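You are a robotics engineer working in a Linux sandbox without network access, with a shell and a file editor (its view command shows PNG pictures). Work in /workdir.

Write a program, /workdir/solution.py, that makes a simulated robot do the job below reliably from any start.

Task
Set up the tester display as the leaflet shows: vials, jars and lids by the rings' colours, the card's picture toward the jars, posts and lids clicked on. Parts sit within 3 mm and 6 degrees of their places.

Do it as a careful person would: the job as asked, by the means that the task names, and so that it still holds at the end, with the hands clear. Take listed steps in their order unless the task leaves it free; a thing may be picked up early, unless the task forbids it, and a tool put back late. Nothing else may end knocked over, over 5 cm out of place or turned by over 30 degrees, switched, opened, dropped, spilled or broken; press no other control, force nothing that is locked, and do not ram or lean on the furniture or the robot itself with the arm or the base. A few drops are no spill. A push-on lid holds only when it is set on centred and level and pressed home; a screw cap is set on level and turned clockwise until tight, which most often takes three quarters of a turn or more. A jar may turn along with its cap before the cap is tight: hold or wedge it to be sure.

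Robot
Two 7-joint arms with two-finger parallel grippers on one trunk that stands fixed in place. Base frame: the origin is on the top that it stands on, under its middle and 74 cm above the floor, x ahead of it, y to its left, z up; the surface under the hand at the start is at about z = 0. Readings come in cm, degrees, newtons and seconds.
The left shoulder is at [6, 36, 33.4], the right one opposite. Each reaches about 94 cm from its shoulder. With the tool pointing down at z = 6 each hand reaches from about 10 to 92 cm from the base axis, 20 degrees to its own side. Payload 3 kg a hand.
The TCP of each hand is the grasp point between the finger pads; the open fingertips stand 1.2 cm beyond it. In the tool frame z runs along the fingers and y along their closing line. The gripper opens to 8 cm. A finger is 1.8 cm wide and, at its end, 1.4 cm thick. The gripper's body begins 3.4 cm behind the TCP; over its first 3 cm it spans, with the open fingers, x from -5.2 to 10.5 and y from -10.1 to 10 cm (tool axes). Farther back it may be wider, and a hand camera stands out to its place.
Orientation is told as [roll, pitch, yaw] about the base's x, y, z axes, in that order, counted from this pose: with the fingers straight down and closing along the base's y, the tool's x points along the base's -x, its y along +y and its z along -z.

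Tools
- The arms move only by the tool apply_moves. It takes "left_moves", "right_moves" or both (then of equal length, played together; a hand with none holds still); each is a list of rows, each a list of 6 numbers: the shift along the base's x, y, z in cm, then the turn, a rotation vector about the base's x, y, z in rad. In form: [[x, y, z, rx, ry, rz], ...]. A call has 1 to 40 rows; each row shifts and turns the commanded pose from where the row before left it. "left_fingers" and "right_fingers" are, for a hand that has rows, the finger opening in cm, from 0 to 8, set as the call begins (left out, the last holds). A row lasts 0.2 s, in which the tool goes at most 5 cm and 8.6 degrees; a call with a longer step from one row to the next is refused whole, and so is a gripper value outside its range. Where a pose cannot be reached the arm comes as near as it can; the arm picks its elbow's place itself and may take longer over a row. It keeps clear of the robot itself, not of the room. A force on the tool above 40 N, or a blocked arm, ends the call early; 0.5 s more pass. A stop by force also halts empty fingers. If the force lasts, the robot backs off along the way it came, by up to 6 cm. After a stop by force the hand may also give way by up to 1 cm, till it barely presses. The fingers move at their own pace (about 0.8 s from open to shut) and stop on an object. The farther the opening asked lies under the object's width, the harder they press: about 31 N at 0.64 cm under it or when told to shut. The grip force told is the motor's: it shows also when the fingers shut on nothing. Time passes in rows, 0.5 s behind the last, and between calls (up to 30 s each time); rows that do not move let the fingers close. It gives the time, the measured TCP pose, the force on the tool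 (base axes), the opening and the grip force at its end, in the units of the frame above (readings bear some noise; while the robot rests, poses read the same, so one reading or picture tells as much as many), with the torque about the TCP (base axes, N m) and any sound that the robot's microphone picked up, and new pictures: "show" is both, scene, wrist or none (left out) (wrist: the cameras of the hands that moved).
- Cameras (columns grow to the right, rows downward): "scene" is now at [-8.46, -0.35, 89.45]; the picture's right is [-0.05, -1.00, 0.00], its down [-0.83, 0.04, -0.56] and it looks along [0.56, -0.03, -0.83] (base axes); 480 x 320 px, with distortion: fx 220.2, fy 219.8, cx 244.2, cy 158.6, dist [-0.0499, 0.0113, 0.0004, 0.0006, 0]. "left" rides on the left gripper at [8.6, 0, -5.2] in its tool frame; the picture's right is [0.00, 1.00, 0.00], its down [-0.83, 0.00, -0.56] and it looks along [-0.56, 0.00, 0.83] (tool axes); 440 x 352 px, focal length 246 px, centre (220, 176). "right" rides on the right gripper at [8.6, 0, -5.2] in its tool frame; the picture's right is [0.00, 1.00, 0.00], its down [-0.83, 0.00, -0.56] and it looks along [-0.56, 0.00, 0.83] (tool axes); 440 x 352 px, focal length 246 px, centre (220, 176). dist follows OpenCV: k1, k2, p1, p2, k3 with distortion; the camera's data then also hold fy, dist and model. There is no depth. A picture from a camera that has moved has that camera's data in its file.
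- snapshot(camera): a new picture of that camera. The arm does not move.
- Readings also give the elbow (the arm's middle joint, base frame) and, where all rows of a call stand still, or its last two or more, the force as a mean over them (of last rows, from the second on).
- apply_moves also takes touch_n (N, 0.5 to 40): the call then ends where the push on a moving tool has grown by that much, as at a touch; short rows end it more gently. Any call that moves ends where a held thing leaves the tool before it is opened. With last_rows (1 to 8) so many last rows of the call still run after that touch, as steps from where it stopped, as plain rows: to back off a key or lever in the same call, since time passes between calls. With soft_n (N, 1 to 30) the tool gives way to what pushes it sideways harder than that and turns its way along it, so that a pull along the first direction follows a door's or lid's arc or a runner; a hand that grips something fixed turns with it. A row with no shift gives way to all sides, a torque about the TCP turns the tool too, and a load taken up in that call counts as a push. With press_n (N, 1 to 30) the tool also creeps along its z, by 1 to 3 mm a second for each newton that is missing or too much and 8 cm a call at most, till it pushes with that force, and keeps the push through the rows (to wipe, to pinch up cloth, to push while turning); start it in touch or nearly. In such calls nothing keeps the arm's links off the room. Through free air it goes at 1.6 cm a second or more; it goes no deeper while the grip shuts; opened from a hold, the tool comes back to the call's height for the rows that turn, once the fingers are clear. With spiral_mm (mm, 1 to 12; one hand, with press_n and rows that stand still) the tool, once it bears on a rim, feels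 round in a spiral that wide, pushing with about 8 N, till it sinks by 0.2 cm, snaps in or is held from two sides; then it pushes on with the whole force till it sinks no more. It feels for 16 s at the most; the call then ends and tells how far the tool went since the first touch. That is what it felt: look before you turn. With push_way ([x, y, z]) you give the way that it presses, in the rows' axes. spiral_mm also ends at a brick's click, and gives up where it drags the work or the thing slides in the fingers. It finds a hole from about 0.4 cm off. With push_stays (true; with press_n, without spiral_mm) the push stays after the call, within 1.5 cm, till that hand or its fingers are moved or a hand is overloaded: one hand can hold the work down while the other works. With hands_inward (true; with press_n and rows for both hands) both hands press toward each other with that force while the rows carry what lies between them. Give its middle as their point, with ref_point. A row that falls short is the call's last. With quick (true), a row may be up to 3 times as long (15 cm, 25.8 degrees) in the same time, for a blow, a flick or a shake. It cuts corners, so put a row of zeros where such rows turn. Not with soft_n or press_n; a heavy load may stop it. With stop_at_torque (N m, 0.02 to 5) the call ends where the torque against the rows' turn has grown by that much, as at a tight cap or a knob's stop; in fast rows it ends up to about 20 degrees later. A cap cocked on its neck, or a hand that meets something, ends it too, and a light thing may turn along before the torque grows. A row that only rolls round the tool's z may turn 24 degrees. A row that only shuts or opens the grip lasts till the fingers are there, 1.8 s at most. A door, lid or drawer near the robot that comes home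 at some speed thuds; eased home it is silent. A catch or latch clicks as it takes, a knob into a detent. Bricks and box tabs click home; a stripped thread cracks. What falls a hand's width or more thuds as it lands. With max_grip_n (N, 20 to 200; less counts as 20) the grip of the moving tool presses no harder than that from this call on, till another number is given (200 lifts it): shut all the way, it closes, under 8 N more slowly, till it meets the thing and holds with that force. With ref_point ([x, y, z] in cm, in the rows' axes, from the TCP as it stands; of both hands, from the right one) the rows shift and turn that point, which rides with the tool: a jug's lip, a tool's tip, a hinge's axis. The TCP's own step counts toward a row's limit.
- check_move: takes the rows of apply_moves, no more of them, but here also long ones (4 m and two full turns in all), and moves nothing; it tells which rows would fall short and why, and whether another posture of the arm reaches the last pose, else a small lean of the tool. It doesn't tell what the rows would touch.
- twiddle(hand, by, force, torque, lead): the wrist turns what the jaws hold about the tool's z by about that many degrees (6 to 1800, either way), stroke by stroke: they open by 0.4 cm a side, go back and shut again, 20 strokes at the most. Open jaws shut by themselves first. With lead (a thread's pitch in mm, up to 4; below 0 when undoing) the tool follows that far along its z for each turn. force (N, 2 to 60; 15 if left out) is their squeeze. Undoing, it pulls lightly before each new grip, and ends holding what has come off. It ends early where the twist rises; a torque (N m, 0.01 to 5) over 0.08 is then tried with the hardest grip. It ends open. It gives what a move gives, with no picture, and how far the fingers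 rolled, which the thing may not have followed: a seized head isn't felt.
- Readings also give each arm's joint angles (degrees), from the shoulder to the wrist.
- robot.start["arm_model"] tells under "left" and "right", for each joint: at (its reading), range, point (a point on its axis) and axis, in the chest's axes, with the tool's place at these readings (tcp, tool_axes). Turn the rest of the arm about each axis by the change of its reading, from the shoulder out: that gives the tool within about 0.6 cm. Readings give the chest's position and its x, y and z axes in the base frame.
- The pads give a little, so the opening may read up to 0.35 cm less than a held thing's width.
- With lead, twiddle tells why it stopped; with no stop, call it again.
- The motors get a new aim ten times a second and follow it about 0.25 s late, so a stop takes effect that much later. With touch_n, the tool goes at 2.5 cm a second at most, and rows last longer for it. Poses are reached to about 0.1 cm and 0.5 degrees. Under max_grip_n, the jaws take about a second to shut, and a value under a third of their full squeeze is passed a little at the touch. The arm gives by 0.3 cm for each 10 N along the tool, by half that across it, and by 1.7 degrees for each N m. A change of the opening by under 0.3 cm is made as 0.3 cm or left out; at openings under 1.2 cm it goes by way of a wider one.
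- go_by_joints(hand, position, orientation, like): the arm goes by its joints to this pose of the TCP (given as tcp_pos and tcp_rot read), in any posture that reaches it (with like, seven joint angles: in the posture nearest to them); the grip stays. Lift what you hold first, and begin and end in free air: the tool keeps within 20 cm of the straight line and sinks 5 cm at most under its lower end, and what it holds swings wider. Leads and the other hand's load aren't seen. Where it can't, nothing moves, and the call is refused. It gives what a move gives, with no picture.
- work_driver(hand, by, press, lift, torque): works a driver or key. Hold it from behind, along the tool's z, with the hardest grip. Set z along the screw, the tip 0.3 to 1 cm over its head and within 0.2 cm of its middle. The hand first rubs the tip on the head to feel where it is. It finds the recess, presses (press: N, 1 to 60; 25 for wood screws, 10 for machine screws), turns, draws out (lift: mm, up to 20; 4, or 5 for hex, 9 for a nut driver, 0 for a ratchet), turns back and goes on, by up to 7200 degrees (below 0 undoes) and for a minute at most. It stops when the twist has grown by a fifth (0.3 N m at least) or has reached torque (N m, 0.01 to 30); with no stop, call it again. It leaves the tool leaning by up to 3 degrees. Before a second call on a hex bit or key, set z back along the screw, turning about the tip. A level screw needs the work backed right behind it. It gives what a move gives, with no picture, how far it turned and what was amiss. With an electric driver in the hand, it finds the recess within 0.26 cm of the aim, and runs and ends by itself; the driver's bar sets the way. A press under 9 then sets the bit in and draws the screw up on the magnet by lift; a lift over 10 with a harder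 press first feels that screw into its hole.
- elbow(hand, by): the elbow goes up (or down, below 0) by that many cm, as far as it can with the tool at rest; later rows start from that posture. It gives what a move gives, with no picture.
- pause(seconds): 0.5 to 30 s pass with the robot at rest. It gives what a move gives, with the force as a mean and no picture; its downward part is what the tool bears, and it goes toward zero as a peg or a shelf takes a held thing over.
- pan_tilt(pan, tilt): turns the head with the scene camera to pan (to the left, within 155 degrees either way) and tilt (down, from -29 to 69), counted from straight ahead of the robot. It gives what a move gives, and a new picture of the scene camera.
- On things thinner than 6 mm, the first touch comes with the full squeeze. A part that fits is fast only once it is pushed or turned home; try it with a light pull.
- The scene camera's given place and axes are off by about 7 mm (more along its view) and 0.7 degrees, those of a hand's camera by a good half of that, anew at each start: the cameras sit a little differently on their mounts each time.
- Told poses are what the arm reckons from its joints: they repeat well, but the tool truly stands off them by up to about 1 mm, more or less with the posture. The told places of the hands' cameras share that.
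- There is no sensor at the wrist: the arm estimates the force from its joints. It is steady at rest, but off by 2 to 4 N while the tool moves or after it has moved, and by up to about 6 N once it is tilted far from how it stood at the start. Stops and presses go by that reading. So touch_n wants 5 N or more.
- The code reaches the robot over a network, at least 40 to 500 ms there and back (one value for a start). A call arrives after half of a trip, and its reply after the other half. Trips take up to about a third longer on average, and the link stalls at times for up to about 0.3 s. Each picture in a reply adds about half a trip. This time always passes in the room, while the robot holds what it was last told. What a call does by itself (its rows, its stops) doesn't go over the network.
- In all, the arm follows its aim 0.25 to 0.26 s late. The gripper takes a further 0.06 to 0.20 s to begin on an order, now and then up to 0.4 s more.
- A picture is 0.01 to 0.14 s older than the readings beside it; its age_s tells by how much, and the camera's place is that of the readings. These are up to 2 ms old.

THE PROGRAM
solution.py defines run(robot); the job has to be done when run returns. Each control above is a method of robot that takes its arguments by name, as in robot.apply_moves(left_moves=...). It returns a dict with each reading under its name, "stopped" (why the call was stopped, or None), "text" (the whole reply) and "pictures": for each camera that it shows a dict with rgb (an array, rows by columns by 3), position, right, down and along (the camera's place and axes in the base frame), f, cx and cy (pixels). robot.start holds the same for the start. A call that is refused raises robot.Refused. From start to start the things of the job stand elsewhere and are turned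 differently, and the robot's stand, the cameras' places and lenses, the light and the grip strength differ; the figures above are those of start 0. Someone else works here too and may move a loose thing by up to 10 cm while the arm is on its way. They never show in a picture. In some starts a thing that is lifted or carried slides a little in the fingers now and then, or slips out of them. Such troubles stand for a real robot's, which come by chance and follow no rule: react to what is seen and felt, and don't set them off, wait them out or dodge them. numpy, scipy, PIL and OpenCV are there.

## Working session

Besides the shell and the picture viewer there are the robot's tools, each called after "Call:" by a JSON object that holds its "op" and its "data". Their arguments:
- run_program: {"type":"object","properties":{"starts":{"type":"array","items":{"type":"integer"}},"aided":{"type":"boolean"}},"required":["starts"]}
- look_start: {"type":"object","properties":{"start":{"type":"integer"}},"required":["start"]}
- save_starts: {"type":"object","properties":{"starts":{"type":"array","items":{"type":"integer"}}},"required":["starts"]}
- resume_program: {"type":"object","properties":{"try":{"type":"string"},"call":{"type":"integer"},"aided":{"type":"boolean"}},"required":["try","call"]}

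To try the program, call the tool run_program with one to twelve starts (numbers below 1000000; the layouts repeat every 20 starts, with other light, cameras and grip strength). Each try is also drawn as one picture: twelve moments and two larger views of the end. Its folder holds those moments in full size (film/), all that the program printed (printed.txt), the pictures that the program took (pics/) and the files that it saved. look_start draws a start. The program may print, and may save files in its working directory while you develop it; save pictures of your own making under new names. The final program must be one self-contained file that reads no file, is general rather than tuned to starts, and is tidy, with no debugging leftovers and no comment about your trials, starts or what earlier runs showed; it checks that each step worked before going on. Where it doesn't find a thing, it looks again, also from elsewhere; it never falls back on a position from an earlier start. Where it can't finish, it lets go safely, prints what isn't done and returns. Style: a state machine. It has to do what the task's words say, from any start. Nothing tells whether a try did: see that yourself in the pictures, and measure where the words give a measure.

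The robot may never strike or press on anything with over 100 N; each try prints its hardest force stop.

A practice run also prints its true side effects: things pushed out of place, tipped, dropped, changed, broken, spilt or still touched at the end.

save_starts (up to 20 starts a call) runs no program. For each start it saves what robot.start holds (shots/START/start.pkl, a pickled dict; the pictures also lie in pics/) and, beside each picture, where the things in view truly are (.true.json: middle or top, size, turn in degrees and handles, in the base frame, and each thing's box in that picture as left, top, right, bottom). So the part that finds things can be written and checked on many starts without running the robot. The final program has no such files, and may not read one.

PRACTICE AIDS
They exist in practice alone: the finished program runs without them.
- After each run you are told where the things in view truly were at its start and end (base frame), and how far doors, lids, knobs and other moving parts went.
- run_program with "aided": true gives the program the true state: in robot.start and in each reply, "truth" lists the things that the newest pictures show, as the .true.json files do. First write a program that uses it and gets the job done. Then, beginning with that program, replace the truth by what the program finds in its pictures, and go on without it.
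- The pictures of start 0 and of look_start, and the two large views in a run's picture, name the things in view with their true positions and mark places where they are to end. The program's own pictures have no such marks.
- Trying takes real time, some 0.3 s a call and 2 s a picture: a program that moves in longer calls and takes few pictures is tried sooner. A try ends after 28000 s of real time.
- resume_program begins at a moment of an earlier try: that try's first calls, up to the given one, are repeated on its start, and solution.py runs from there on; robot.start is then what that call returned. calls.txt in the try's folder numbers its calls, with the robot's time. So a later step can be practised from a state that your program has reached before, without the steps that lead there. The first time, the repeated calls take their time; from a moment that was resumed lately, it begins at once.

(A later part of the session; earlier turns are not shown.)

View /workdir/runs/032_start74/film.png

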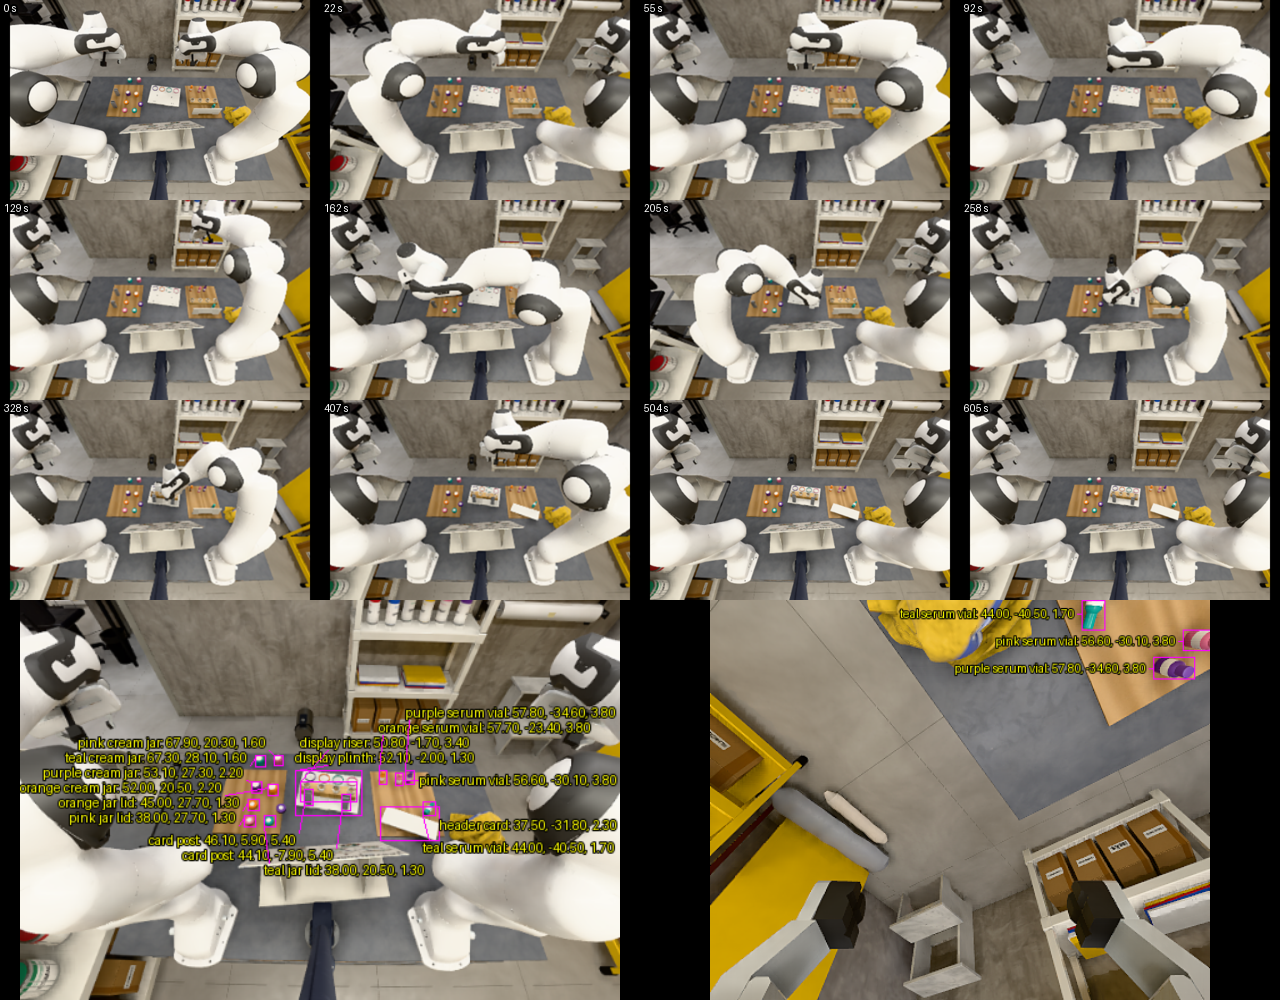

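```bash
cd /workdir/runs/032_start74 && grep -n "== size_up card" log.txt | head -2; awk '/== size_up card/{f=1} f' log.txt | cut -c1-230 | head -90; ls
```

```text
275:[141   331s r 456] == size_up card 
328:[174   399s r 517] == size_up card 
[141   331s r 456] == size_up card 
[142   335s r 458]     apply r 6  [50.41, -4.62, 34.08] [0.2, 0.1, -7.9] F [-0.2, -0.4, 0.5] g 5.57 J [21, -1, 14, 118, 1, 62, 43] ez 65.1  
[143   338s r 460]     go_by r 0  [42.05, -61.23, 41.95] [0.1, -0.2, -35.0] F [0.4, -0.9, -0.1] g 5.57 J [-34, -22, -1, 128, 0, 73, 0] ez 65.83  
[144   342s r 463]     go_by l 0  [33.63, -31.68, 33.98] [-0.1, -0.1, 0.4] F [0.7, 0.5, 0.4] g 4.41 J [68, 35, 0, 66, 0, 78, 68] ez 54.38  
[145   343s r 464]     apply l 3 {'left_fingers': 8.0} [31.31, -32.08, 23.22] [-0.2, -0.1, 0.4] F [0.5, 0.8, 0.1] g 8.0 J [69, 37, 1, 79, -1, 63, 70] ez 53.52  
[146   343s r 464]     pic 34 left
[146   343s r 467]   find 34 card q0.94 v1.00 (36.02,-31.94,0.60) y90.3 t0.1
[146   343s r 467] == approach card 
[146   343s r 467]   plan card (36.02,-31.94,0.60) y90.3 t0.1 ('left', (7.2, 0.4, 0.0, 180, 0.0, 0.0, 0.0), -90, -99, np.float64(0.91)) 0.1s
[147   346s r 469]     apply l 3  [33.7, -31.62, 33.95] [0.0, 0.0, 0.3] F [2.0, 0.8, -0.9] g 8.0 J [67, 35, 1, 66, -1, 78, 68] ez 54.39  
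[148   350s r 472]     go_by l 0  [36.06, -31.93, 33.99] [0.0, 0.1, -89.5] F [0.9, 0.8, -0.1] g 8.0 J [64, 39, 4, 60, -2, 81, -22] ez 52.81  
[149   352s r 473]     apply l 4 {'left_fingers': 8.0} [36.01, -31.9, 18.95] [-0.1, 0.2, -89.5] F [0.4, 0.7, -0.3] g 8.0 J [65, 44, 2, 75, -2, 62, -22] ez 50.6  
[150   352s r 474]     pic 35 left
[150   352s r 474]   match 35 card q1.00 v0.93 (36.01,-32.01,0.61) y90.4 t0.2 d [-0.01 -0.07  0.01]
[150   352s r 474]   plan card (36.02,-31.94,0.60) y90.3 t0.1 ('left', (7.2, 0.4, 0.0, 180, 0.0, 0.0, 0.0), -90, -99, np.float64(0.91)) 0.0s
[151   355s r 476]     apply l 6 {'left_fingers': 1.7000000000000002} [36.04, -31.92, 11.2] [-0.1, 0.1, -89.5] F [-0.4, 0.5, -0.4] g 1.71 J [64, 50, 2, 76, -2, 55, -22] ez 47.5  
[152   355s r 476]     pic 36 left
[152   355s r 476]   match 36 card q0.98 v0.90 (36.02,-31.84,0.61) y90.4 t0.2 d [-0.01  0.1   0.01]
[152   355s r 476] == grasp card 
[153   358s r 478]     apply l 7 {'touch_n': 9} [36.03, -31.92, 7.8] [0.0, 0.1, -89.5] F [0.4, 0.4, -0.7] g 1.71 J [64, 53, 2, 75, -3, 52, -22] ez 45.79  
[154   360s r 480]     apply l 1 {'left_fingers': 0.0} [36.03, -31.91, 7.8] [0.0, 0.1, -89.5] F [0.4, 1.3, 0.1] g 0.41 J [64, 53, 2, 75, -3, 52, -22] ez 45.79  
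[155   361s r 483]     apply l 4  [36.02, -31.91, 10.73] [-0.1, 0.1, -89.5] F [0.9, 0.5, -0.5] g 0.41 J [64, 50, 3, 76, -3, 54, -22] ez 47.3  
[155   361s r 483] == carry card 
[156   363s r 485]     apply l 4  [36.03, -31.95, 21.3] [0.0, -0.1, -89.5] F [0.0, 0.3, 0.9] g 0.0 J [65, 42, 2, 74, -2, 64, -23] ez 51.29 STOP stopped in row 4 (left hand): the held thing left the tool; the commanded pose is now 
[156   363s r 485] !! TROUBLE carry card the left hand was stopped: stopped in row 4 (left hand): the held thing left the tool; the commanded pose is now the measured one
[156   363s r 485] == recover card h6.41 off [ -9.16 -31.07]
[157   364s r 486]     apply l 1  [36.02, -31.93, 21.32] [0.0, 0.1, -89.5] F [0.6, 0.1, -1.4] g 0.0 J [65, 42, 2, 74, -2, 64, -23] ez 51.3  
[158   366s r 487]     apply l 1 {'left_fingers': 0.6} [36.02, -31.93, 21.31] [0.0, 0.1, -89.5] F [0.6, 0.1, -1.5] g 0.61 J [65, 42, 2, 74, -2, 64, -23] ez 51.3  
[159   368s r 489]     apply l 7  [35.99, -31.92, 33.99] [0.0, 0.1, -89.5] F [1.3, -0.2, -0.2] g 0.61 J [64, 39, 3, 60, -2, 81, -23] ez 52.8  
[159   368s r 489] == choose_part card 
[159   368s r 489] == find_parts card 
[160   373s r 492]     go_by l 0  [42.11, 61.2, 42.01] [-0.1, -0.1, 35.0] F [0.7, 1.2, 0.2] g 0.61 J [-33, -22, -1, 128, 0, 73, 0] ez 65.81  
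[161   375s r 494]     go_by r 0  [35.06, -32.47, 33.93] [-0.2, 18.1, 29.9] F [-0.4, -0.4, 0.8] g 5.57 J [10, -36, 0, 149, -6, 84, -18] ez 63.91  
[162   377s r 495]     apply r 2 {'right_fingers': 8.0} [35.15, -32.46, 29.67] [-0.1, 18.2, 29.8] F [-1.2, -0.4, 1.4] g 7.97 J [10, -33, 0, 154, -6, 77, -17] ez 64.39  
[163   377s r 496]     pic 37 right
[163   377s r 496]   find 37 card q0.00 v0.00 
[164   379s r 498]     apply r 2  [35.08, -32.5, 34.01] [-0.1, 18.0, 29.8] F [-0.6, 0.7, -0.2] g 7.97 J [10, -36, 0, 149, -6, 84, -18] ez 63.89  
[165   382s r 501]     go_by r 0  [42.07, -61.26, 41.95] [0.0, 0.0, -35.1] F [0.7, 1.2, -0.4] g 7.97 J [-34, -22, -1, 128, 0, 73, 0] ez 65.82  
[166   382s r 502]     pic 38 scene
[167   386s r 504]     go_by l 0  [52.26, 24.88, 33.92] [-0.1, 18.1, 89.9] F [0.6, 0.4, 1.1] g 0.61 J [7, -14, 1, 134, 21, 59, 87] ez 66.1  
[168   388s r 506]     apply l 1 {'left_fingers': 8.0} [52.25, 24.9, 31.23] [0.0, 18.0, 89.9] F [0.0, 0.9, 0.6] g 8.0 J [7, -12, 1, 136, 22, 55, 85] ez 66.0  
[169   388s r 506]     pic 39 left
[169   388s r 507]   find 39 card q0.00 v0.00 
[170   391s r 509]     apply l 1  [52.25, 24.89, 33.99] [-0.1, 18.0, 89.9] F [-0.1, 1.4, 0.1] g 8.0 J [7, -14, 1, 134, 21, 59, 87] ez 66.09  
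[171   394s r 511]     go_by l 0  [42.12, 61.24, 42.02] [0.0, -0.1, 35.2] F [1.0, 1.5, 0.0] g 8.0 J [-34, -22, -1, 128, 0, 73, 1] ez 65.79  
[172   398s r 514]     go_by r 0  [53.14, -30.5, 33.93] [-0.2, 18.1, 150.0] F [-1.0, -0.9, 0.0] g 7.97 J [8, -19, 1, 143, -16, 44, -131] ez 65.9  
[173   399s r 515]     apply r 1 {'right_fingers': 8.0} [53.11, -30.56, 31.21] [-0.3, 18.0, 149.9] F [-2.2, -0.4, 1.1] g 7.97 J [8, -17, 1, 145, -17, 39, -129] ez 65.99  
[174   399s r 516]     pic 40 right
[174   399s r 516]   match 40 teal vial q0.08 v1.00 (40.06,-39.01,0.73) y-3.1 t0.6 d [-0.46 -0.86  0.09]
[174   399s r 516]   find 40 teal vial q0.95 v1.00 (41.51,-38.57,1.42) y-49.6 t89.9
[174   399s r 517]   find 40 card q0.88 v0.93 (60.41,-9.38,0.60) y81.8 t0.0
[174   399s r 517] == choose_part card 
[174   399s r 517]   plan card (60.41,-9.38,0.60) y81.8 t0.0 ('right', (7.2, 0.4, 0.0, 0.0, 0.0, 0.0, 0.0), 82, 81, np.float64(0.75)) 0.0s
[174   399s r 517] == size_up card 
[175   402s r 519]     apply r 1  [53.11, -30.55, 33.99] [-0.3, 18.0, 149.9] F [-0.2, 0.7, -1.0] g 7.97 J [8, -20, 1, 143, -16, 44, -131] ez 65.9  
[176   407s r 523]     go_by r 0  [55.76, -8.67, 33.98] [0.0, 0.1, -8.1] F [-0.8, -1.4, -0.5] g 7.97 J [20, 3, 9, 113, 0, 64, 37] ez 64.5  
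[177   409s r 524]     apply r 3 {'right_fingers': 8.0} [55.71, -8.67, 23.19] [0.1, 0.1, -8.0] F [-1.0, 0.4, 0.6] g 7.97 J [20, 10, 9, 121, -2, 49, 38] ez 63.11  
[178   409s r 525]     pic 41 right
[178   409s r 526]   find 41 card q0.00 v0.00 
[178   409s r 526] !! TROUBLE size_up card it is not where it was
[178   409s r 526] == recover card 
[179   412s r 528]     apply r 1 {'right_fingers': 8.0} [55.69, -8.69, 23.18] [0.1, 0.1, -8.1] F [-1.1, 0.1, -0.1] g 7.97 J [20, 10, 9, 121, -2, 49, 38] ez 63.11  
[180   414s r 530]     apply r 6  [55.71, -8.72, 34.01] [0.1, 0.1, -8.1] F [0.2, -0.6, -0.5] g 7.97 J [20, 3, 9, 114, 0, 63, 37] ez 64.51  
[180   414s r 530] == choose_part card 
[180   414s r 530] == find_parts card 
[181   417s r 532]     go_by r 0  [60.41, -10.38, 33.95] [-0.2, 18.1, 89.9] F [-0.4, 0.2, 0.3] g 7.97 J [28, 14, 2, 98, -16, 78, -55] ez 62.0  
[182   418s r 533]     apply r 2 {'right_fingers': 8.0} [60.4, -10.39, 29.7] [-0.2, 18.1, 89.8] F [-2.0, 0.1, -1.0] g 7.97 J [28, 16, 2, 102, -17, 72, -53] ez 61.5  
[183   418s r 534]     pic 42 right
[183   418s r 536]   find 42 card q0.94 v1.00 (60.76,-5.73,0.60) y81.8 t0.0
[183   418s r 536] == choose_part card 
[183   418s r 536]   plan card (60.76,-5.73,0.60) y81.8 t0.0 ('right', (7.2, 0.4, 0.0, 0.0, 0.0, 0.0, 0.0), 82, 81, np.float64(0.76)) 0.0s
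[183   418s r 536] == size_up card 
[184   421s r 537]     apply r 2  [60.42, -10.4, 33.99] [-0.2, 18.1, 89.9] F [0.0, -1.3, -0.3] g 7.97 J [28, 14, 2, 98, -17, 78, -55] ez 62.0  
[185   425s r 540]     go_by r 0  [65.51, -6.35, 33.96] [-0.1, -0.2, 171.7] F [0.5, -0.9, -1.0] g 7.97 J [26, 21, 1, 90, 0, 70, -145] ez 60.09  
[186   426s r 541]     apply r 3 {'right_fingers': 8.0} [65.52, -6.37, 23.24] [-0.2, -0.2, 171.6] F [-0.7, -1.0, 0.7] g 7.97 J [28, 26, -1, 98, 1, 56, -146] ez 58.29  
[187   426s r 541]     pic 43 right
[187   426s r 543]   find 43 card q0.00 v0.00 
[187   426s r 543] !! TROUBLE size_up card it is not where it was
[187   426s r 543] == recover card 
[188   429s r 544]     apply r 1 {'right_fingers': 8.0} [65.49, -6.37, 23.13] [-0.1, -0.2, 171.7] F [-0.5, -1.0, 0.3] g 7.97 J [28, 26, -1, 98, 1, 56, -146] ez 58.29  
[189   431s r 546]     apply r 6  [65.42, -6.38, 34.0] [-0.1, -0.2, 171.7] F [-2.1, -0.2, -1.1] g 7.97 J [27, 20, 0, 90, 0, 70, -145] ez 60.11  
[189   431s r 546] == choose_part card 
[189   431s r 546] == find_parts card 
[190   433s r 547]     go_by r 0  [61.69, -6.25, 34.03] [-0.1, 18.1, 149.8] F [-0.4, -0.2, 0.4] g 7.97 J [35, 10, -4, 108, -19, 55, -108] ez 63.2  
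[191   434s r 548]     apply r 2 {'right_fingers': 8.0} [61.67, -6.27, 29.73] [0.0, 18.0, 149.9] F [-1.7, 0.1, 0.3] g 7.97 J [35, 12, -4, 111, -20, 50, -107] ez 62.58  
[192   434s r 549]     pic 44 right
[192   434s r 552]   find 44 card q0.64 v1.00 (62.18,-4.12,0.60) y81.9 t0.0
[192   434s r 554]   find 44 card q0.64 v1.00 (62.18,-4.12,0.60) y81.9 t0.0
[192   434s r 554] == choose_part card 
[192   434s r 555]   plan card (62.18,-4.12,0.60) y81.9 t0.0 ('right', (7.2, 0.4, 0.0, 0.0, 0.0, 0.0, 0.0), 82, 81, np.float64(0.78)) 0.1s
calls.txt
err.pkl
film
film.png
log.txt
pics
printed.txt
rec.pkl
solution.py
state_0036.pkl
state_0061.pkl
state_0089.pkl
state_0115.pkl
state_0141.pkl
state_0156.pkl
state_0159.pkl
state_0174.pkl
state_0178.pkl
state_0180.pkl
state_0183.pkl
state_0187.pkl
state_0189.pkl
state_0192.pkl
state_0196.pkl
state_0198.pkl
state_0201.pkl
state_0205.pkl
state_0207.pkl
state_0211.pkl
state_0216.pkl
state_0218.pkl
state_0270.pkl
```

```bash
cd /workdir/runs/032_start84 && awk '/== size_up card/{f=1} /== choose_part card/{if(f&&g)exit} /== verify card/{g=1} f' log.txt | cut -c1-220; cat /workdir/dev/p2_parts.py
```

```text
[126   226s r 323] == size_up card 
[127   229s r 325]     apply r 6  [54.18, -7.64, 34.11] [0.1, 0.0, 170.4] F [2.7, 0.0, -0.8] g 6.98 J [12, 2, 18, 115, -1, 63, -139] ez 64.81  
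[128   231s r 327]     go_by r 0  [40.52, -38.01, 33.98] [0.0, 0.1, -178.0] F [0.6, -0.3, 1.4] g 6.98 J [-4, -37, 1, 152, 0, 65, -186] ez 63.61  
[129   233s r 328]     apply r 3 {'right_fingers': 8.0} [40.59, -38.05, 23.21] [-0.1, 0.1, -177.9] F [1.0, 1.1, 0.4] g 7.97 J [-3, -27, -1, 162, 0, 45, -185] ez 65.3  
[130   233s r 329]     pic 31 right
[130   233s r 330]   find 31 card q0.99 v1.00 (35.78,-38.14,0.67) y92.1 t0.1
[130   233s r 330] == approach card 
[130   233s r 330]   plan card (35.78,-38.14,0.67) y92.1 t0.1 ('left', (7.2, 0.4, 0.0, 180, 0.0, 0.0, 0.0), -88, -10, np.float64(1.45)) 0.3s
[131   235s r 331]     apply r 3  [40.46, -38.07, 34.04] [0.0, 0.2, -177.9] F [2.2, 0.8, 0.2] g 7.97 J [-3, -37, 0, 152, 0, 65, -185] ez 63.48  
[132   240s r 335]     go_by r 0  [42.03, -61.24, 42.02] [0.0, 0.0, -35.0] F [0.9, -0.6, -1.7] g 7.97 J [-35, -22, 0, 128, 0, 73, 0] ez 65.78  
[133   244s r 337]     go_by l 0  [33.86, -33.54, 33.98] [-0.1, -0.1, -87.9] F [0.9, 1.3, 0.1] g 4.4 J [67, 41, 2, 57, -1, 82, -19] ez 51.89  
[134   246s r 339]     apply l 4 {'left_fingers': 8.0} [35.75, -38.14, 19.03] [0.0, 0.0, -88.0] F [-0.2, -1.4, -0.6] g 8.0 J [67, 62, 2, 41, -2, 76, -19] ez 40.71  
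[135   246s r 339]     pic 32 left
[135   246s r 339]   match 32 card q0.99 v0.96 (35.76,-38.16,0.67) y92.2 t0.0 d [-0.03 -0.03 -0.  ]
[135   246s r 339]   plan card (35.78,-38.14,0.67) y92.1 t0.1 ('left', (7.2, 0.4, 0.0, 180, 0.0, 0.0, 0.0), -88, -10, np.float64(1.45)) 0.0s
[136   248s r 341]     apply l 6 {'left_fingers': 1.7000000000000002} [35.84, -38.18, 11.35] [0.1, 0.0, -88.0] F [-0.2, -0.1, 1.0] g 1.73 J [67, 67, 2, 44, -2, 69, -19] ez 38.0  
[137   248s r 341]     pic 33 left
[137   248s r 341]   match 33 card q1.00 v0.95 (35.71,-38.05,0.66) y92.1 t0.1 d [-0.07  0.09 -0.01]
[137   248s r 341] == grasp card 
[138   250s r 343]     apply l 7 {'touch_n': 9} [35.74, -38.13, 7.85] [0.1, 0.0, -88.1] F [-1.6, -0.9, 1.6] g 1.73 J [67, 70, 2, 43, -3, 67, -19] ez 36.2  
[139   251s r 344]     apply l 1 {'left_fingers': 0.0} [35.74, -38.13, 7.86] [0.1, 0.0, -88.1] F [-1.6, -1.0, 1.6] g 0.4 J [67, 70, 2, 43, -3, 67, -19] ez 36.2  
[140   252s r 346]     apply l 3  [35.81, -38.15, 10.85] [0.1, 0.0, -88.1] F [-2.6, 1.0, -0.4] g 0.4 J [67, 68, 3, 44, -3, 69, -19] ez 37.88  
[140   252s r 346] == carry card 
[141   253s r 348]     apply l 4  [35.8, -38.12, 22.09] [0.0, 0.1, -88.0] F [-2.0, -0.8, 0.0] g 0.4 J [67, 63, 3, 35, -3, 82, -19] ez 40.29  
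[142   256s r 353]     apply l 11  [53.04, -13.31, 22.15] [-0.3, 0.0, -9.7] F [-1.2, -0.4, -0.4] g 0.4 J [58, 30, -14, 94, 8, 57, 32] ez 56.8  
[142   256s r 353] == align card 
[143   256s r 353]     pic 34 left
[143   256s r 354]   match 34 plinth q0.99 v0.67 (54.27,-6.15,0.00) y170.2 t0.1 d [-0.02  0.13 -0.  ]
[144   259s r 358]     apply l 10 {'touch_n': 15} [52.93, -13.26, 17.5] [-0.2, 0.0, -9.8] F [0.3, -1.0, -0.3] g 0.4 J [58, 33, -13, 96, 9, 52, 31] ez 55.41  
[145   259s r 359]     pic 35 left
[145   259s r 359]   match 35 plinth q0.99 v0.68 (54.24,-6.15,0.03) y170.2 t0.2 d [-0.03 -0.    0.03]
[145   259s r 359] == insert card 
[146   260s r 361]     apply l 1  [52.94, -13.21, 17.07] [-0.2, 0.0, -9.8] F [-0.4, -0.3, -0.5] g 0.4 J [59, 34, -15, 96, 11, 52, 30] ez 55.19  
[147   261s r 362]     apply l 1  [52.94, -13.13, 16.96] [-0.2, 0.0, -9.8] F [-1.4, -0.5, -0.3] g 0.4 J [59, 34, -15, 96, 11, 51, 30] ez 55.19  
[148   264s r 367]     apply l 10 {'touch_n': 7.0} [52.98, -13.18, 14.87] [-0.2, 0.0, -9.8] F [-0.9, -0.7, 1.6] g 0.4 J [58, 36, -14, 96, 11, 49, 30] ez 54.41 STOP stopped in row 10 (left hand): the force on the tool cha
[148   264s r 367] == release card h0.03 off [-0.05 -0.08]
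[149   265s r 368]     apply l 1 {'left_fingers': 3.0} [52.98, -13.18, 14.87] [-0.2, 0.0, -9.8] F [-0.7, -0.7, 1.0] g 3.01 J [58, 36, -14, 96, 11, 49, 30] ez 54.41  
[150   267s r 370]     apply l 5  [52.93, -13.12, 23.08] [-0.2, -0.1, -9.8] F [-0.7, -0.7, 1.2] g 3.01 J [59, 29, -15, 94, 9, 58, 31] ez 57.1  
[150   267s r 370] == verify card h0.03 off [-0.05 -0.08]
[151   268s r 371]     apply l 3  [52.93, -13.16, 34.05] [-0.2, -0.1, -9.8] F [-0.5, -1.4, 0.1] g 3.01 J [58, 24, -15, 85, 6, 71, 33] ez 59.1  
[152   270s r 373]     go_by l 0  [53.21, -12.3, 34.02] [0.0, 9.7, -99.7] F [-1.6, -1.5, -1.6] g 3.01 J [48, 27, 0, 79, -8, 80, -50] ez 57.81  
[153   272s r 374]     apply l 2 {'left_fingers': 8.0} [53.19, -12.33, 28.87] [-0.1, 9.9, -99.7] F [-1.8, -0.5, -1.0] g 7.95 J [47, 28, 0, 84, -8, 74, -49] ez 57.21  
[154   272s r 374]     pic 36 left
[154   272s r 375]   match 36 plinth q0.98 v0.67 (54.24,-6.14,-0.02) y170.2 t0.1 d [-0.    0.02 -0.05]
[154   272s r 375]   match 36 card q1.00 v1.00 (52.77,-13.12,7.67) y170.4 t0.2 d [-0.26  0.02  0.1 ]


# ------------------------------------------------------------------------ the kit and the hand

COLOURS = ("pink", "teal", "orange", "purple")
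BOARD_TOP = 0.6                     # the parts stand on the table or on boards this thick
PLINTH_TOP, RISER_TOP, SLOT_FLOOR, JAR_SHOULDER = 1.4, 2.8, 6.2, 2.4
COLUMNS = (-8.7, -2.9, 2.9, 8.7)    # rings and collars, along the plinth
RING_ROW, RISER_ROW, POST_ROW, POST_SPAN = -5.5, 1.4, 7.1, 7.0


def both_ways(half):
    return -half, half


def plinth_shape(ring_colours):
    solids = [Box("white", both_ways(12.2), both_ways(8.8), (0.4, PLINTH_TOP - 0.02))]
    for x, colour in zip(COLUMNS, ring_colours):
        solids += [Tube(colour, 2.25, z, bore, (x, RING_ROW)) for z, bore in (((PLINTH_TOP, 2.03), 1.99), ((2.03, 2.17), 2.16))]
    for side in (-1, 1):
        solids.append(Tube("steel", 0.37, (PLINTH_TOP, 2.55), at=(side * 5.8, RISER_ROW)))
        for offset in (-0.6, 0.6):
            solids.append(Tube("steel", 0.22, (PLINTH_TOP, 2.33), at=(side * POST_SPAN + offset, POST_ROW)))
    return Shape(solids)


def post_shape(slot="shade", top="grey"):
    """A bar with a slot across its upper end, wider at the mouth."""
    solids = [Box("grey", both_ways(1.3), both_ways(0.9), (0, SLOT_FLOOR - 0.01)),
              Box(slot, both_ways(1.295), both_ways(0.245), (SLOT_FLOOR - 0.02, SLOT_FLOOR))]
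    for side in (-1, 1):
        for paint, half, inner, outer, z in (("grey", 1.3, 0.25, 0.9, (SLOT_FLOOR - 0.02, 7.74)), ("grey", 1.3, 0.41, 0.9, (7.73, 7.995)),
                                             (slot, 1.295, 0.245, 0.41, (SLOT_FLOOR, 7.75)), (top, 1.295, 0.413, 0.897, (7.99, 8.0))):
            solids.append(Box(paint, both_ways(half), sorted((side * inner, side * outer)), z))
    return Shape(solids, 180)


SHADED_POST = post_shape("black", "black")      # as it looks under the hand that holds it


def riser_shape():
    collars = [Tube("white", 1.47, (RISER_TOP, 4.0), bore=1.24, at=(x, 0)) for x in COLUMNS]
    return Shape([Box("wood", both_ways(10.8), both_ways(2.2), (0, RISER_TOP)), *collars], 180)


def card_shape():
    """The picture is on the side of -y; the back is plain."""
    return Shape([Box("white", both_ways(10.0), (-0.19, 0.2), (0, 8.4)),
                  Box("print", both_ways(9.99), (-0.2, -0.18), (2.4, 8.39)),
                  Box("pale", both_ways(9.99), (-0.2, -0.18), (0.005, 2.4))])


RIMS = {    # thin white lines on top of a part, as (x, y, weight); a negative weight marks where a line must have ended
    "riser": np.array([(x + 1.35 * np.cos(angle), 1.35 * np.sin(angle), 1) for x in COLUMNS for angle in np.arange(0, 6.2, 0.2)]),
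    "card": np.array([(x, 0, 1 if abs(x) < 10 else -1) for x in spread(13.0, 0.2)])}


def holder_shape():
    return Shape([Box("wood", both_ways(5.0), both_ways(1.0), (0, 1.0))])


def vial_shape(colour):
    return Shape([Tube(colour, 1.1, (0, 1.7)), Tube("white", 1.12, (1.7, 3.58)), Tube(colour, 1.1, (3.58, 4.0)),
                  Tube(colour, 0.95, (4.0, 4.25)), Tube(colour, 0.75, (4.25, 6.28))], 0)


def jar_shape(colour):
    return Shape([Tube(colour, 1.9, (0, JAR_SHOULDER)), Tube(colour, 1.52, (JAR_SHOULDER, 3.08)),
                  Tube("white", 1.38, (3.08, 3.11))], 0)


def lid_shape(colour):
    return Shape([Tube(colour, 1.9, (0, 1.15), bore=1.6), Tube(colour, 1.83, (0.95, 1.29)), Tube("white", 0.91, (1.29, 1.31)),
                  Tube(f"dark {colour}", 1.61, (0.01, 0.95), bore=1.59)], 0)


def leaflet_shape():
    """The leaflet on its stand, facing -y."""
    sheet = Slanted(Box("white", both_ways(20.8), (0, 30.0), (-0.2, 0)), pose_of(axes=turn("x", 60)))
    return Shape([sheet, Box("white", both_ways(20.8), (0, 19.0), (0, 0.2))])


def fingers_shape(opening):
    solids = []
    for side in (-1, 1):
        for paint, half, inner, outer, z in (("black", 0.9, 0.0, 1.4, (-0.8, 1.2)), ("steel", 0.95, 0.3, 2.0, (-1.7, -0.8)),
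                                             ("steel", 1.05, 0.9, 2.7, (-3.7, -1.7))):
            y = sorted((side * (opening / 2 + inner), side * (opening / 2 + outer)))
            solids.append(Box(paint, both_ways(half), y, z))
    return Shape(solids)


HAND_BODY = Shape([
    Box("white", both_ways(2.1), both_ways(10.3), (-7.0, -3.6)),
    Box("white", both_ways(3.1), both_ways(10.3), (-10.5, -7.0)),
    Box("grey", (-5.25, -2.0), both_ways(1.7), (-8.0, -4.2)),
    Box("grey", (7.5, 11.2), both_ways(1.6), (-8.0, -4.2)),
    Box("grey", (2.0, 7.5), both_ways(0.7), (-10.0, -6.4)),
    Tube("white", 9.0, (-15.0, -10.5)),
    Tube("white", 5.5, (-30.0, -15.0))])
SHOULDER = Shape([Tube("white", 9.5, (0, 10.0)), Tube("white", 12.0, (10.0, 43.0))])      # with room to turn
NECK = Shape([Tube("black", 6.5, (0, 28.0)), Tube("black", 5.0, (28.0, 70.0), at=(-5.0, 0))])
CAMERA_IN_TOOL = pose_of((8.6, 0, -5.2), np.array([[0, 1, 0], [-0.828, 0, -0.5608], [-0.5608, 0, 0.828]]).T)
```

```bash
cd /workdir/dev && cat p5_world.py
```

```text
# ------------------------------------------------------------------------------------ world

WORK_RADIUS = 55.0                  # the parts lie within this distance of the plinth
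LOOSE = covariance_of((0.8, 0.8, 0.4, 3, 3, 8))
IN_HOLDER = covariance_of((0.8, 0.8, 0.06, 0.3, 0.3, 6))
STANDING = covariance_of((0.5, 0.5, 0.08, 0.2, 0.2, 2))
SEATED = covariance_of((0.15, 0.15, 0.04, 0.3, 0.3, 1))
CERTAIN, SURE, LIKELY = 0.8, 0.6, 0.45      # scores that end a search, that make a find, and that bear out a guess


@dataclass(eq=False)
class Thing:
    kind: str
    shape: Shape
    colour: str = None
    base: "Thing" = None            # what it is to be set on
    seat: np.ndarray = None         # its place there, in the base's frame
    pose: np.ndarray = None
    doubt: np.ndarray = None        # the pose's covariance, in the thing's own axes
    score: float = 0.0              # of the match that found it; 0 while it is missing
    placed: bool = False
    clicked: bool = False
    dropped: bool = False
    tries: int = 0
    shunned: tuple = ()             # tool poses at which a step with it went wrong

    def __str__(self):
        return f"{self.colour} {self.kind}" if self.colour else self.kind

    @property
    def middle(self):
        return apply(self.pose, self.shape.middle)

    @property
    def looseness(self):
        """How far from a guess, and from its way of resting, the thing may be found."""
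        return {"plinth": STANDING, "card": IN_HOLDER}.get(self.kind, LOOSE)

    def seat_pose(self):
        """Its place on its base, turned as nearly as may be to how it is now."""
        return self.shape.nearest_alike(self.base.pose @ self.seat, self.pose)

    def is_seated(self, pose):
        """Whether the thing sits in its place when it is at that pose. A click has proved the last millimetres."""
        twist = twist_between(self.shape.nearest_alike(self.base.pose @ self.seat, pose), pose)
        errors = np.linalg.norm(twist[:2]) / 0.3, abs(twist[2]) / 0.3, np.degrees(np.linalg.norm(twist[3:])) / 5
        return max(errors) < (4 if self.clicked else 1)

    def believe(self, pose, covariance):
        frame = np.kron(np.eye(2), pose[:3, :3])
        self.pose, self.doubt = pose, frame.T @ covariance @ frame

    def observe(self, match):
        """Blends a match into the estimate, or starts afresh from it where the two disagree."""
        pose, covariance = match.pose, match.covariance
        if self.score:
            frame = np.kron(np.eye(2), self.pose[:3, :3])
            known = frame @ self.doubt @ frame.T
            twist, weight = twist_between(self.pose, pose), np.linalg.inv(known + covariance)
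            if twist @ weight @ twist < 25:
                pose, covariance = nudged(self.pose, known @ weight @ twist), known - known @ weight @ known
        self.believe(pose, covariance)
        self.score = max(self.score, match.score)

    def resting_pose(self):
        """The estimate without a tilt that is too small to be real; a round thing that lies has -x up."""
        pose, axis = self.pose, self.pose[:3, 2]
        if np.linalg.norm(axis[:2]) * self.shape.radius < 0.15:
            pose = pose_of(axes=turn("z", yaw_of(pose)) @ turn("x", 180 * (axis[2] < 0)))
        elif tilt_of(pose) >= 45 and not self.shape.symmetry:
            pose = pose_of(axes=turn("z", np.degrees(np.arctan2(axis[1], axis[0]))) @ turn("y", tilt_of(pose)))
        return pose_of(self.middle - pose[:3, :3] @ self.shape.middle, pose[:3, :3])


def rests_of(thing):
    """The ways in which a thing may rest on the table or a board, the usual one first."""
    tilts = [0]
    if thing.kind == "vial" or (thing.kind in ("post", "jar") and thing.tries):
        tilts += [90]
    if thing.dropped:
        tilts += [180, 25, 155, 65, 115] if thing.kind == "lid" else [25, 65]
    axes = [turn(axis, tilt) for tilt in tilts for axis in ("yx" if tilt and thing.shape.symmetry else "y")]
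    return [pose_of((0, 0, BOARD_TOP / 2 - (thing.shape.skin @ each[2]).min()), each) for each in axes]


def shows_picture(view, pose):
    """Whether the card's picture is on its side of -y; None if the view is too flat to tell."""
    eye = apply(inverse(pose), view.eye)
    x, z = np.meshgrid(np.linspace(-8.5, 8.5, 18), np.linspace(3.2, 7.6, 6))
    points = np.column_stack([x.ravel(), np.full(x.size, 0.2 * np.sign(eye[1])), z.ravel()])
    pixels = view.project(apply(pose, points))
    clear = view.inside(pixels) & (view.meets(apply(pose, points), view.blockers)[0] > 0)
    if abs(unit(eye - points.mean(axis=0))[1]) < 0.25 or clear.mean() < 0.5:
        return None
    return bool((view.channels_at(pixels[clear])[:, CHANNELS.index("teal")].mean() > 0.2) == (eye[1] < 0))


def slot_at_foot(view, pose, before):
    """Whether a lying post is the other way round: by its dark slot, or else by its pose before."""
    toward = unit(apply(inverse(pose), view.eye) - (0, 0, 4))
    y, z = np.meshgrid(np.linspace(-0.5, 0.5, 11), (6.7, 7.1, 7.5, 1.3, 0.9, 0.5))
    side = apply(pose, np.stack([0 * y + 1.3 * np.sign(toward[0]), y, z], axis=-1))
    top, foot = view.channels_at(view.project(side))[..., CHANNELS.index("light")].min(axis=1).reshape(2, 3).mean(axis=1)
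    if abs(toward[0]) > 0.35 and abs(top - foot) > 0.2:
        return foot < top
    return before is not None and pose[:3, 2] @ before[:3, 2] < 0


class World:
    """What is known to be on the table."""

    def __init__(self, fixtures):
        self.plinth = Thing("plinth", plinth_shape(COLOURS))
        self.parts, self.fixtures = [], list(fixtures)
        self.footing = [(0.0, 0.0)]         # points that are known to be on the table

    def list_parts(self, ring_colours):
        """The parts and their places, in the leaflet's order."""
        plinth = self.plinth
        riser = Thing("riser", riser_shape(), None, plinth, upright(0, RISER_ROW, PLINTH_TOP))
        columns = list(zip(ring_colours, COLUMNS))
        jars = [Thing("jar", jar_shape(colour), colour, plinth, upright(x, RING_ROW, PLINTH_TOP)) for colour, x in columns]
        self.parts = [
            *(Thing("post", post_shape(), None, plinth, upright(x, POST_ROW, PLINTH_TOP)) for x in both_ways(POST_SPAN)),
            riser,
            Thing("card", card_shape(), None, plinth, upright(0, POST_ROW, PLINTH_TOP + SLOT_FLOOR)),
            *(Thing("vial", vial_shape(colour), colour, riser, upright(x, 0, RISER_TOP)) for colour, x in columns),
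            *jars,
            *(Thing("lid", lid_shape(jar.colour), jar.colour, jar, upright(0, 0, JAR_SHOULDER)) for jar in jars)]

    def bodies(self, *but):
        """Everything to keep off, a missing part included where it was last seen."""
        things = [thing for thing in (self.plinth, *self.parts) if thing.pose is not None and thing not in but]
        return [(thing.shape, thing.pose) for thing in things] + self.fixtures

    def carry_along(self, base, pose):
        """Gives a thing a new pose, and moves what is set on it likewise."""
        for part in self.parts:
            if part.placed and part.base is base:
                self.carry_along(part, pose @ inverse(base.pose) @ part.pose)
        base.pose = pose

    def match(self, view, thing, doubt=None, quick=False):
        pose = upright(*thing.pose[:2, 3], 0, yaw_of(thing.pose)) if thing is self.plinth else thing.pose
        doubt = thing.looseness if doubt is None else doubt
        return (fit if quick else best_fit)(view, thing.shape, pose, doubt, self.bodies(thing))

    def find(self, view, thing, middle, radius):
        """The best match for a thing in a region, unless a surer find stands there already."""
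        best, others = Match(np.eye(4)), self.bodies(thing)
        for poses in self.guesses(view, thing, middle, radius):
            for pose in poses:
                match = fit(view, thing.shape, pose, thing.looseness, others, reaches=(7, 4, 3, 2, 1.5))
                if thing.dropped and (15 < tilt_of(match.pose) % 90 < 75 or apply(match.pose, thing.shape.skin)[:, 2].min() > 2.0):
                    match.painted *= 0.85       # it is less likely to lean, or to lie on top of something
                if (match.score > max(best.score, SURE) and self.has_room(thing, match)
                        and (thing.kind != "lid" or stands_out(view, thing.shape, match.pose, others, thing.colour))):
                    best = match
            if best.score > CERTAIN:
                break
        if thing.kind == "post" and tilt_of(best.pose) > 45 and slot_at_foot(view, best.pose, thing.pose):
            best.pose = best.pose @ pose_of(2 * thing.shape.middle, turn("y", 180))
        return best

    def guesses(self, view, thing, middle, radius):
        """Poses to try, for one way of resting after another. Only a dropped part can lie on the display."""
        known = [] if thing.pose is None else [thing.pose, thing.seat_pose()] if thing.dropped else [thing.pose]
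        if thing.kind in RIMS:
            places = search_rims(view, RIMS[thing.kind], BOARD_TOP + 2 * thing.shape.half[2], middle, radius)
            yield known + [upright(x, y, BOARD_TOP, yaw + flip) for x, y, yaw in places for flip in range(0, thing.shape.symmetry, 180)]
        elif thing is self.plinth:
            yield [pose @ upright(0, 0, 0, flip) for pose in search(view, thing.shape.core, np.eye(4), middle, radius) for flip in (0, 180)]
        else:
            for rest in rests_of(thing):
                poses = search(view, thing.shape, rest, middle, radius, thing.colour)
                yield known + [self.on_top(view, thing, pose) if thing.dropped else pose for pose in poses]
                known = []

    def on_top(self, view, thing, pose):
        """A pose moved toward the eye until it rests on the display and not within it."""
        toward = view.eye - apply(pose, thing.shape.middle)
        while pose[2, 3] < view.eye[2] / 2 and self.sinks_in(thing, pose, 0.1):
            pose = shifted(pose, 0.25 * toward / toward[2])
        return pose

    def sinks_in(self, thing, pose, depth):
        display = [other for other in (self.plinth, *self.parts) if other is self.plinth or other.placed]
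        return any(gap_between(thing.shape, pose, other.shape.core if thing.dropped else other.shape, other.pose, 0.0) < -depth
                   for other in display if other is not thing)

    def rivals(self, thing, pose):
        """The loose parts that are thought to stand where a thing is seen."""
        return [other for other in self.parts if other is not thing and other.score and not other.placed
                and (gap_between(thing.shape, pose, other.shape, other.pose, 0.0) < -0.35
                     or np.linalg.norm(apply(pose, thing.shape.middle) - other.middle) < 1.5)]

    def has_room(self, thing, match):
        return ((thing is self.plinth or not self.sinks_in(thing, match.pose, 0.35))
                and all(rival.score < match.score - 0.1 for rival in self.rivals(thing, match.pose)))

    def adopt(self, thing, match):
        """Takes a find as the thing's new pose; whatever was thought to stand there is missing."""
        for rival in self.rivals(thing, match.pose):
            rival.score = 0.0
        if thing.pose is not None:
            match.pose = thing.shape.nearest_alike(match.pose, thing.pose)
        thing.score = 0.0
        thing.observe(match)

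    def discover(self, view, thing, middle, radius, to_beat=0.0):
        match = self.find(view, thing, middle, radius)
        if match.score > to_beat:
            self.adopt(thing, match)
        return match.score > to_beat

    def follow(self, view, thing, careful=False):
        """Brings a loose thing's pose up to date. False if the view should show it and does not."""
        edge_on = thing.kind == "card" and shows_picture(view, thing.pose) is None
        match = self.match(view, thing, SEATED if edge_on else None, quick=not careful)
        if match.in_view < 0.4 or (edge_on and match.quality > LIKELY):
            return True
        if match.quality < (CERTAIN if careful else LIKELY):
            found = self.find(view, thing, thing.middle, 12.0)
            if found.score > match.score + 0.1:
                self.adopt(thing, found)
                return True
        if match.quality > LIKELY:
            thing.observe(match)
        return match.quality > LIKELY

    def update(self, view, but=None):
        """Follows the loose parts near the camera."""
        for part in self.parts:
            if (part.score and not part.placed and part is not but and np.linalg.norm(part.middle - view.eye) < 48
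                    and view.inside(view.project(part.middle))):
                self.follow(view, part)

    def scan(self, view, middle, radius):
        """Searches a region for the missing parts, the large ones first, and for better matches of the others."""
        for _ in range(2):
            wanted = sorted((part for part in self.parts if part.score < 0.88 and not part.placed),
                            key=lambda part: part.colour is not None)
            if not [part for part in wanted if self.discover(view, part, middle, radius, part.score + 0.05)]:
                break

    def places_to_search(self, scene):
        """Spots that together cover the work area, first those that show the most wood and colour."""
        points = grid(self.plinth.middle, WORK_RADIUS, 1.5, 1.5)
        points = points[scene.inside(scene.project(points))]
        seen = scene.channels_at(scene.project(points))
        weights = 0.03 + seen[:, CHANNELS.index("wood")] + 10 * seen[:, CHANNELS.index("coloured")]
        spots = grid(self.plinth.middle, WORK_RADIUS - 15, 4.0, 1.5)
        cover = ramp(np.linalg.norm(spots[:, None] - points, axis=2), 26, 8)
        for _ in range(10):
            best = (cover @ weights).argmax()
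            weights = weights * (1 - cover[best]) ** 2
            yield spots[best]


def bare_spots(view, footing, middle, radius, size):
    """Points on the table or a board around which the view shows nothing but even ground."""
    spots, table = [], cv2.convexHull(np.array(footing, np.float32))
    for spot in grid(middle, radius, 2.5, BOARD_TOP / 2):
        points = grid(spot, size, 0.7, spot[2])
        if (cv2.pointPolygonTest(table, spot[:2].tolist(), False) > 0 and view.inside(view.project(points)).all()
                and (view.meets(points, view.blockers)[0] > 0).all()):
            seen = view.channels_at(view.project(points), blur=1)
            wood, light = seen[:, CHANNELS.index("wood")], seen[:, CHANNELS.index("light")]
            if np.ptp(wood) < 0.6 and np.ptp(light) < 0.7 and seen[:, CHANNELS.index("coloured")].max() < 0.5:
                spots.append(spot * [1, 1, 2 * (wood.mean() > 0.5)])
    return spots


def clutter_in(scene, middle):
    """The yellow cloth that lies beside the work, as columns to keep off."""
    points = grid(middle, WORK_RADIUS + 10, 1.0, 4.0)
    points = points[scene.inside(scene.project(points))]
    column, row = np.rint(scene.project(points)).astype(int).T
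    cells, counts = np.unique(np.round(points[scene.yellow[row, column] > 0.5, :2] / 5), axis=0, return_counts=True)
    return [(Shape([Tube("cloth", 3.0, (0, 7.0))]), upright(*(5 * cell), 0)) for cell in cells[counts > 10]]


def best_match(view, shape, middle, radius):
    """The best match for a large thing that stands on the table."""
    doubt = covariance_of((2, 2, 0.5, 0.7, 0.7, 6))
    matches = [fit(view, shape, pose, doubt, reaches=(9, 6, 4, 3, 2, 1.5))
               for pose in search(view, shape, np.eye(4), middle, radius)]
    return max(matches, key=lambda match: match.score, default=Match(np.eye(4)))


def read_rings(sightings):
    """The turn (0 or 180) that puts the plinth's rings on its side of -y, and their colours along x."""
    angle = np.linspace(0, 2 * np.pi, 24, endpoint=False)
    circle = np.column_stack([2.13 * np.cos(angle), 2.13 * np.sin(angle), np.full(len(angle), 2.0)])
    rings = np.array([circle + [x, RING_ROW, 0] for x in COLUMNS])
    readings = []
    for flip in (0, 180):
        shown = 0
        for view, pose in sightings:
            points = apply(pose @ upright(0, 0, 0, flip), rings)
            shown = shown + view.channels_at(view.project(points))[..., :len(COLOURS)].mean(axis=1) / len(sightings)
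        order = linear_sum_assignment(-shown)
        readings.append((shown[order].mean(), flip, [COLOURS[index] for index in order[1]]))
    strength, flip, colours = max(readings)
    if strength < 0.15:
        raise Trouble("the rings' colours cannot be made out")
    return flip, colours


def calibrate(views, shape, guesses):
    """How a hand's camera really sits on its mount, and the pose of the thing that all views show."""
    doubt = covariance_of((1, 1, 1, 1.5, 1.5, 3))
    seen = [(view, max((fit(view, shape, pose, doubt, reaches=(9, 5, 3, 2, 1.5, 1.5)) for pose in guesses),
                       key=lambda match: match.quality)) for view in views]
    seen = [(view, match, np.linalg.cholesky(np.linalg.inv(match.covariance)).T) for view, match in seen if match.quality > CERTAIN]
    if len(seen) < 3:
        raise Trouble("too few views show the plinth well")
    start = upright(*seen[0][1].pose[:2, 3], 0, yaw_of(seen[0][1].pose))
    spreads = np.array([0.6, 0.6, 0.6, *np.radians([0.7] * 3), 9, 9, 0.04, *np.radians([0.1, 0.1, 30])])

    def misses(values):
        mount, pose = nudged(np.eye(4), values[:6]), nudged(start, values[6:])
        return np.array([twist_between(match.pose, view.pose @ inverse(view.told @ mount) @ pose) for view, match, _ in seen])

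    def residuals(values):
        return np.concatenate([*(weight @ miss for (_, _, weight), miss in zip(seen, misses(values))), values / spreads])

    values = least_squares(residuals, np.zeros(12), x_scale=spreads, loss="soft_l1", f_scale=2.0).x
    if np.linalg.norm(misses(values)[:, :3], axis=1).max() > 0.3:
        raise Trouble("the views of the plinth disagree")
    return nudged(np.eye(4), values[:6]), nudged(start, values[6:])
```

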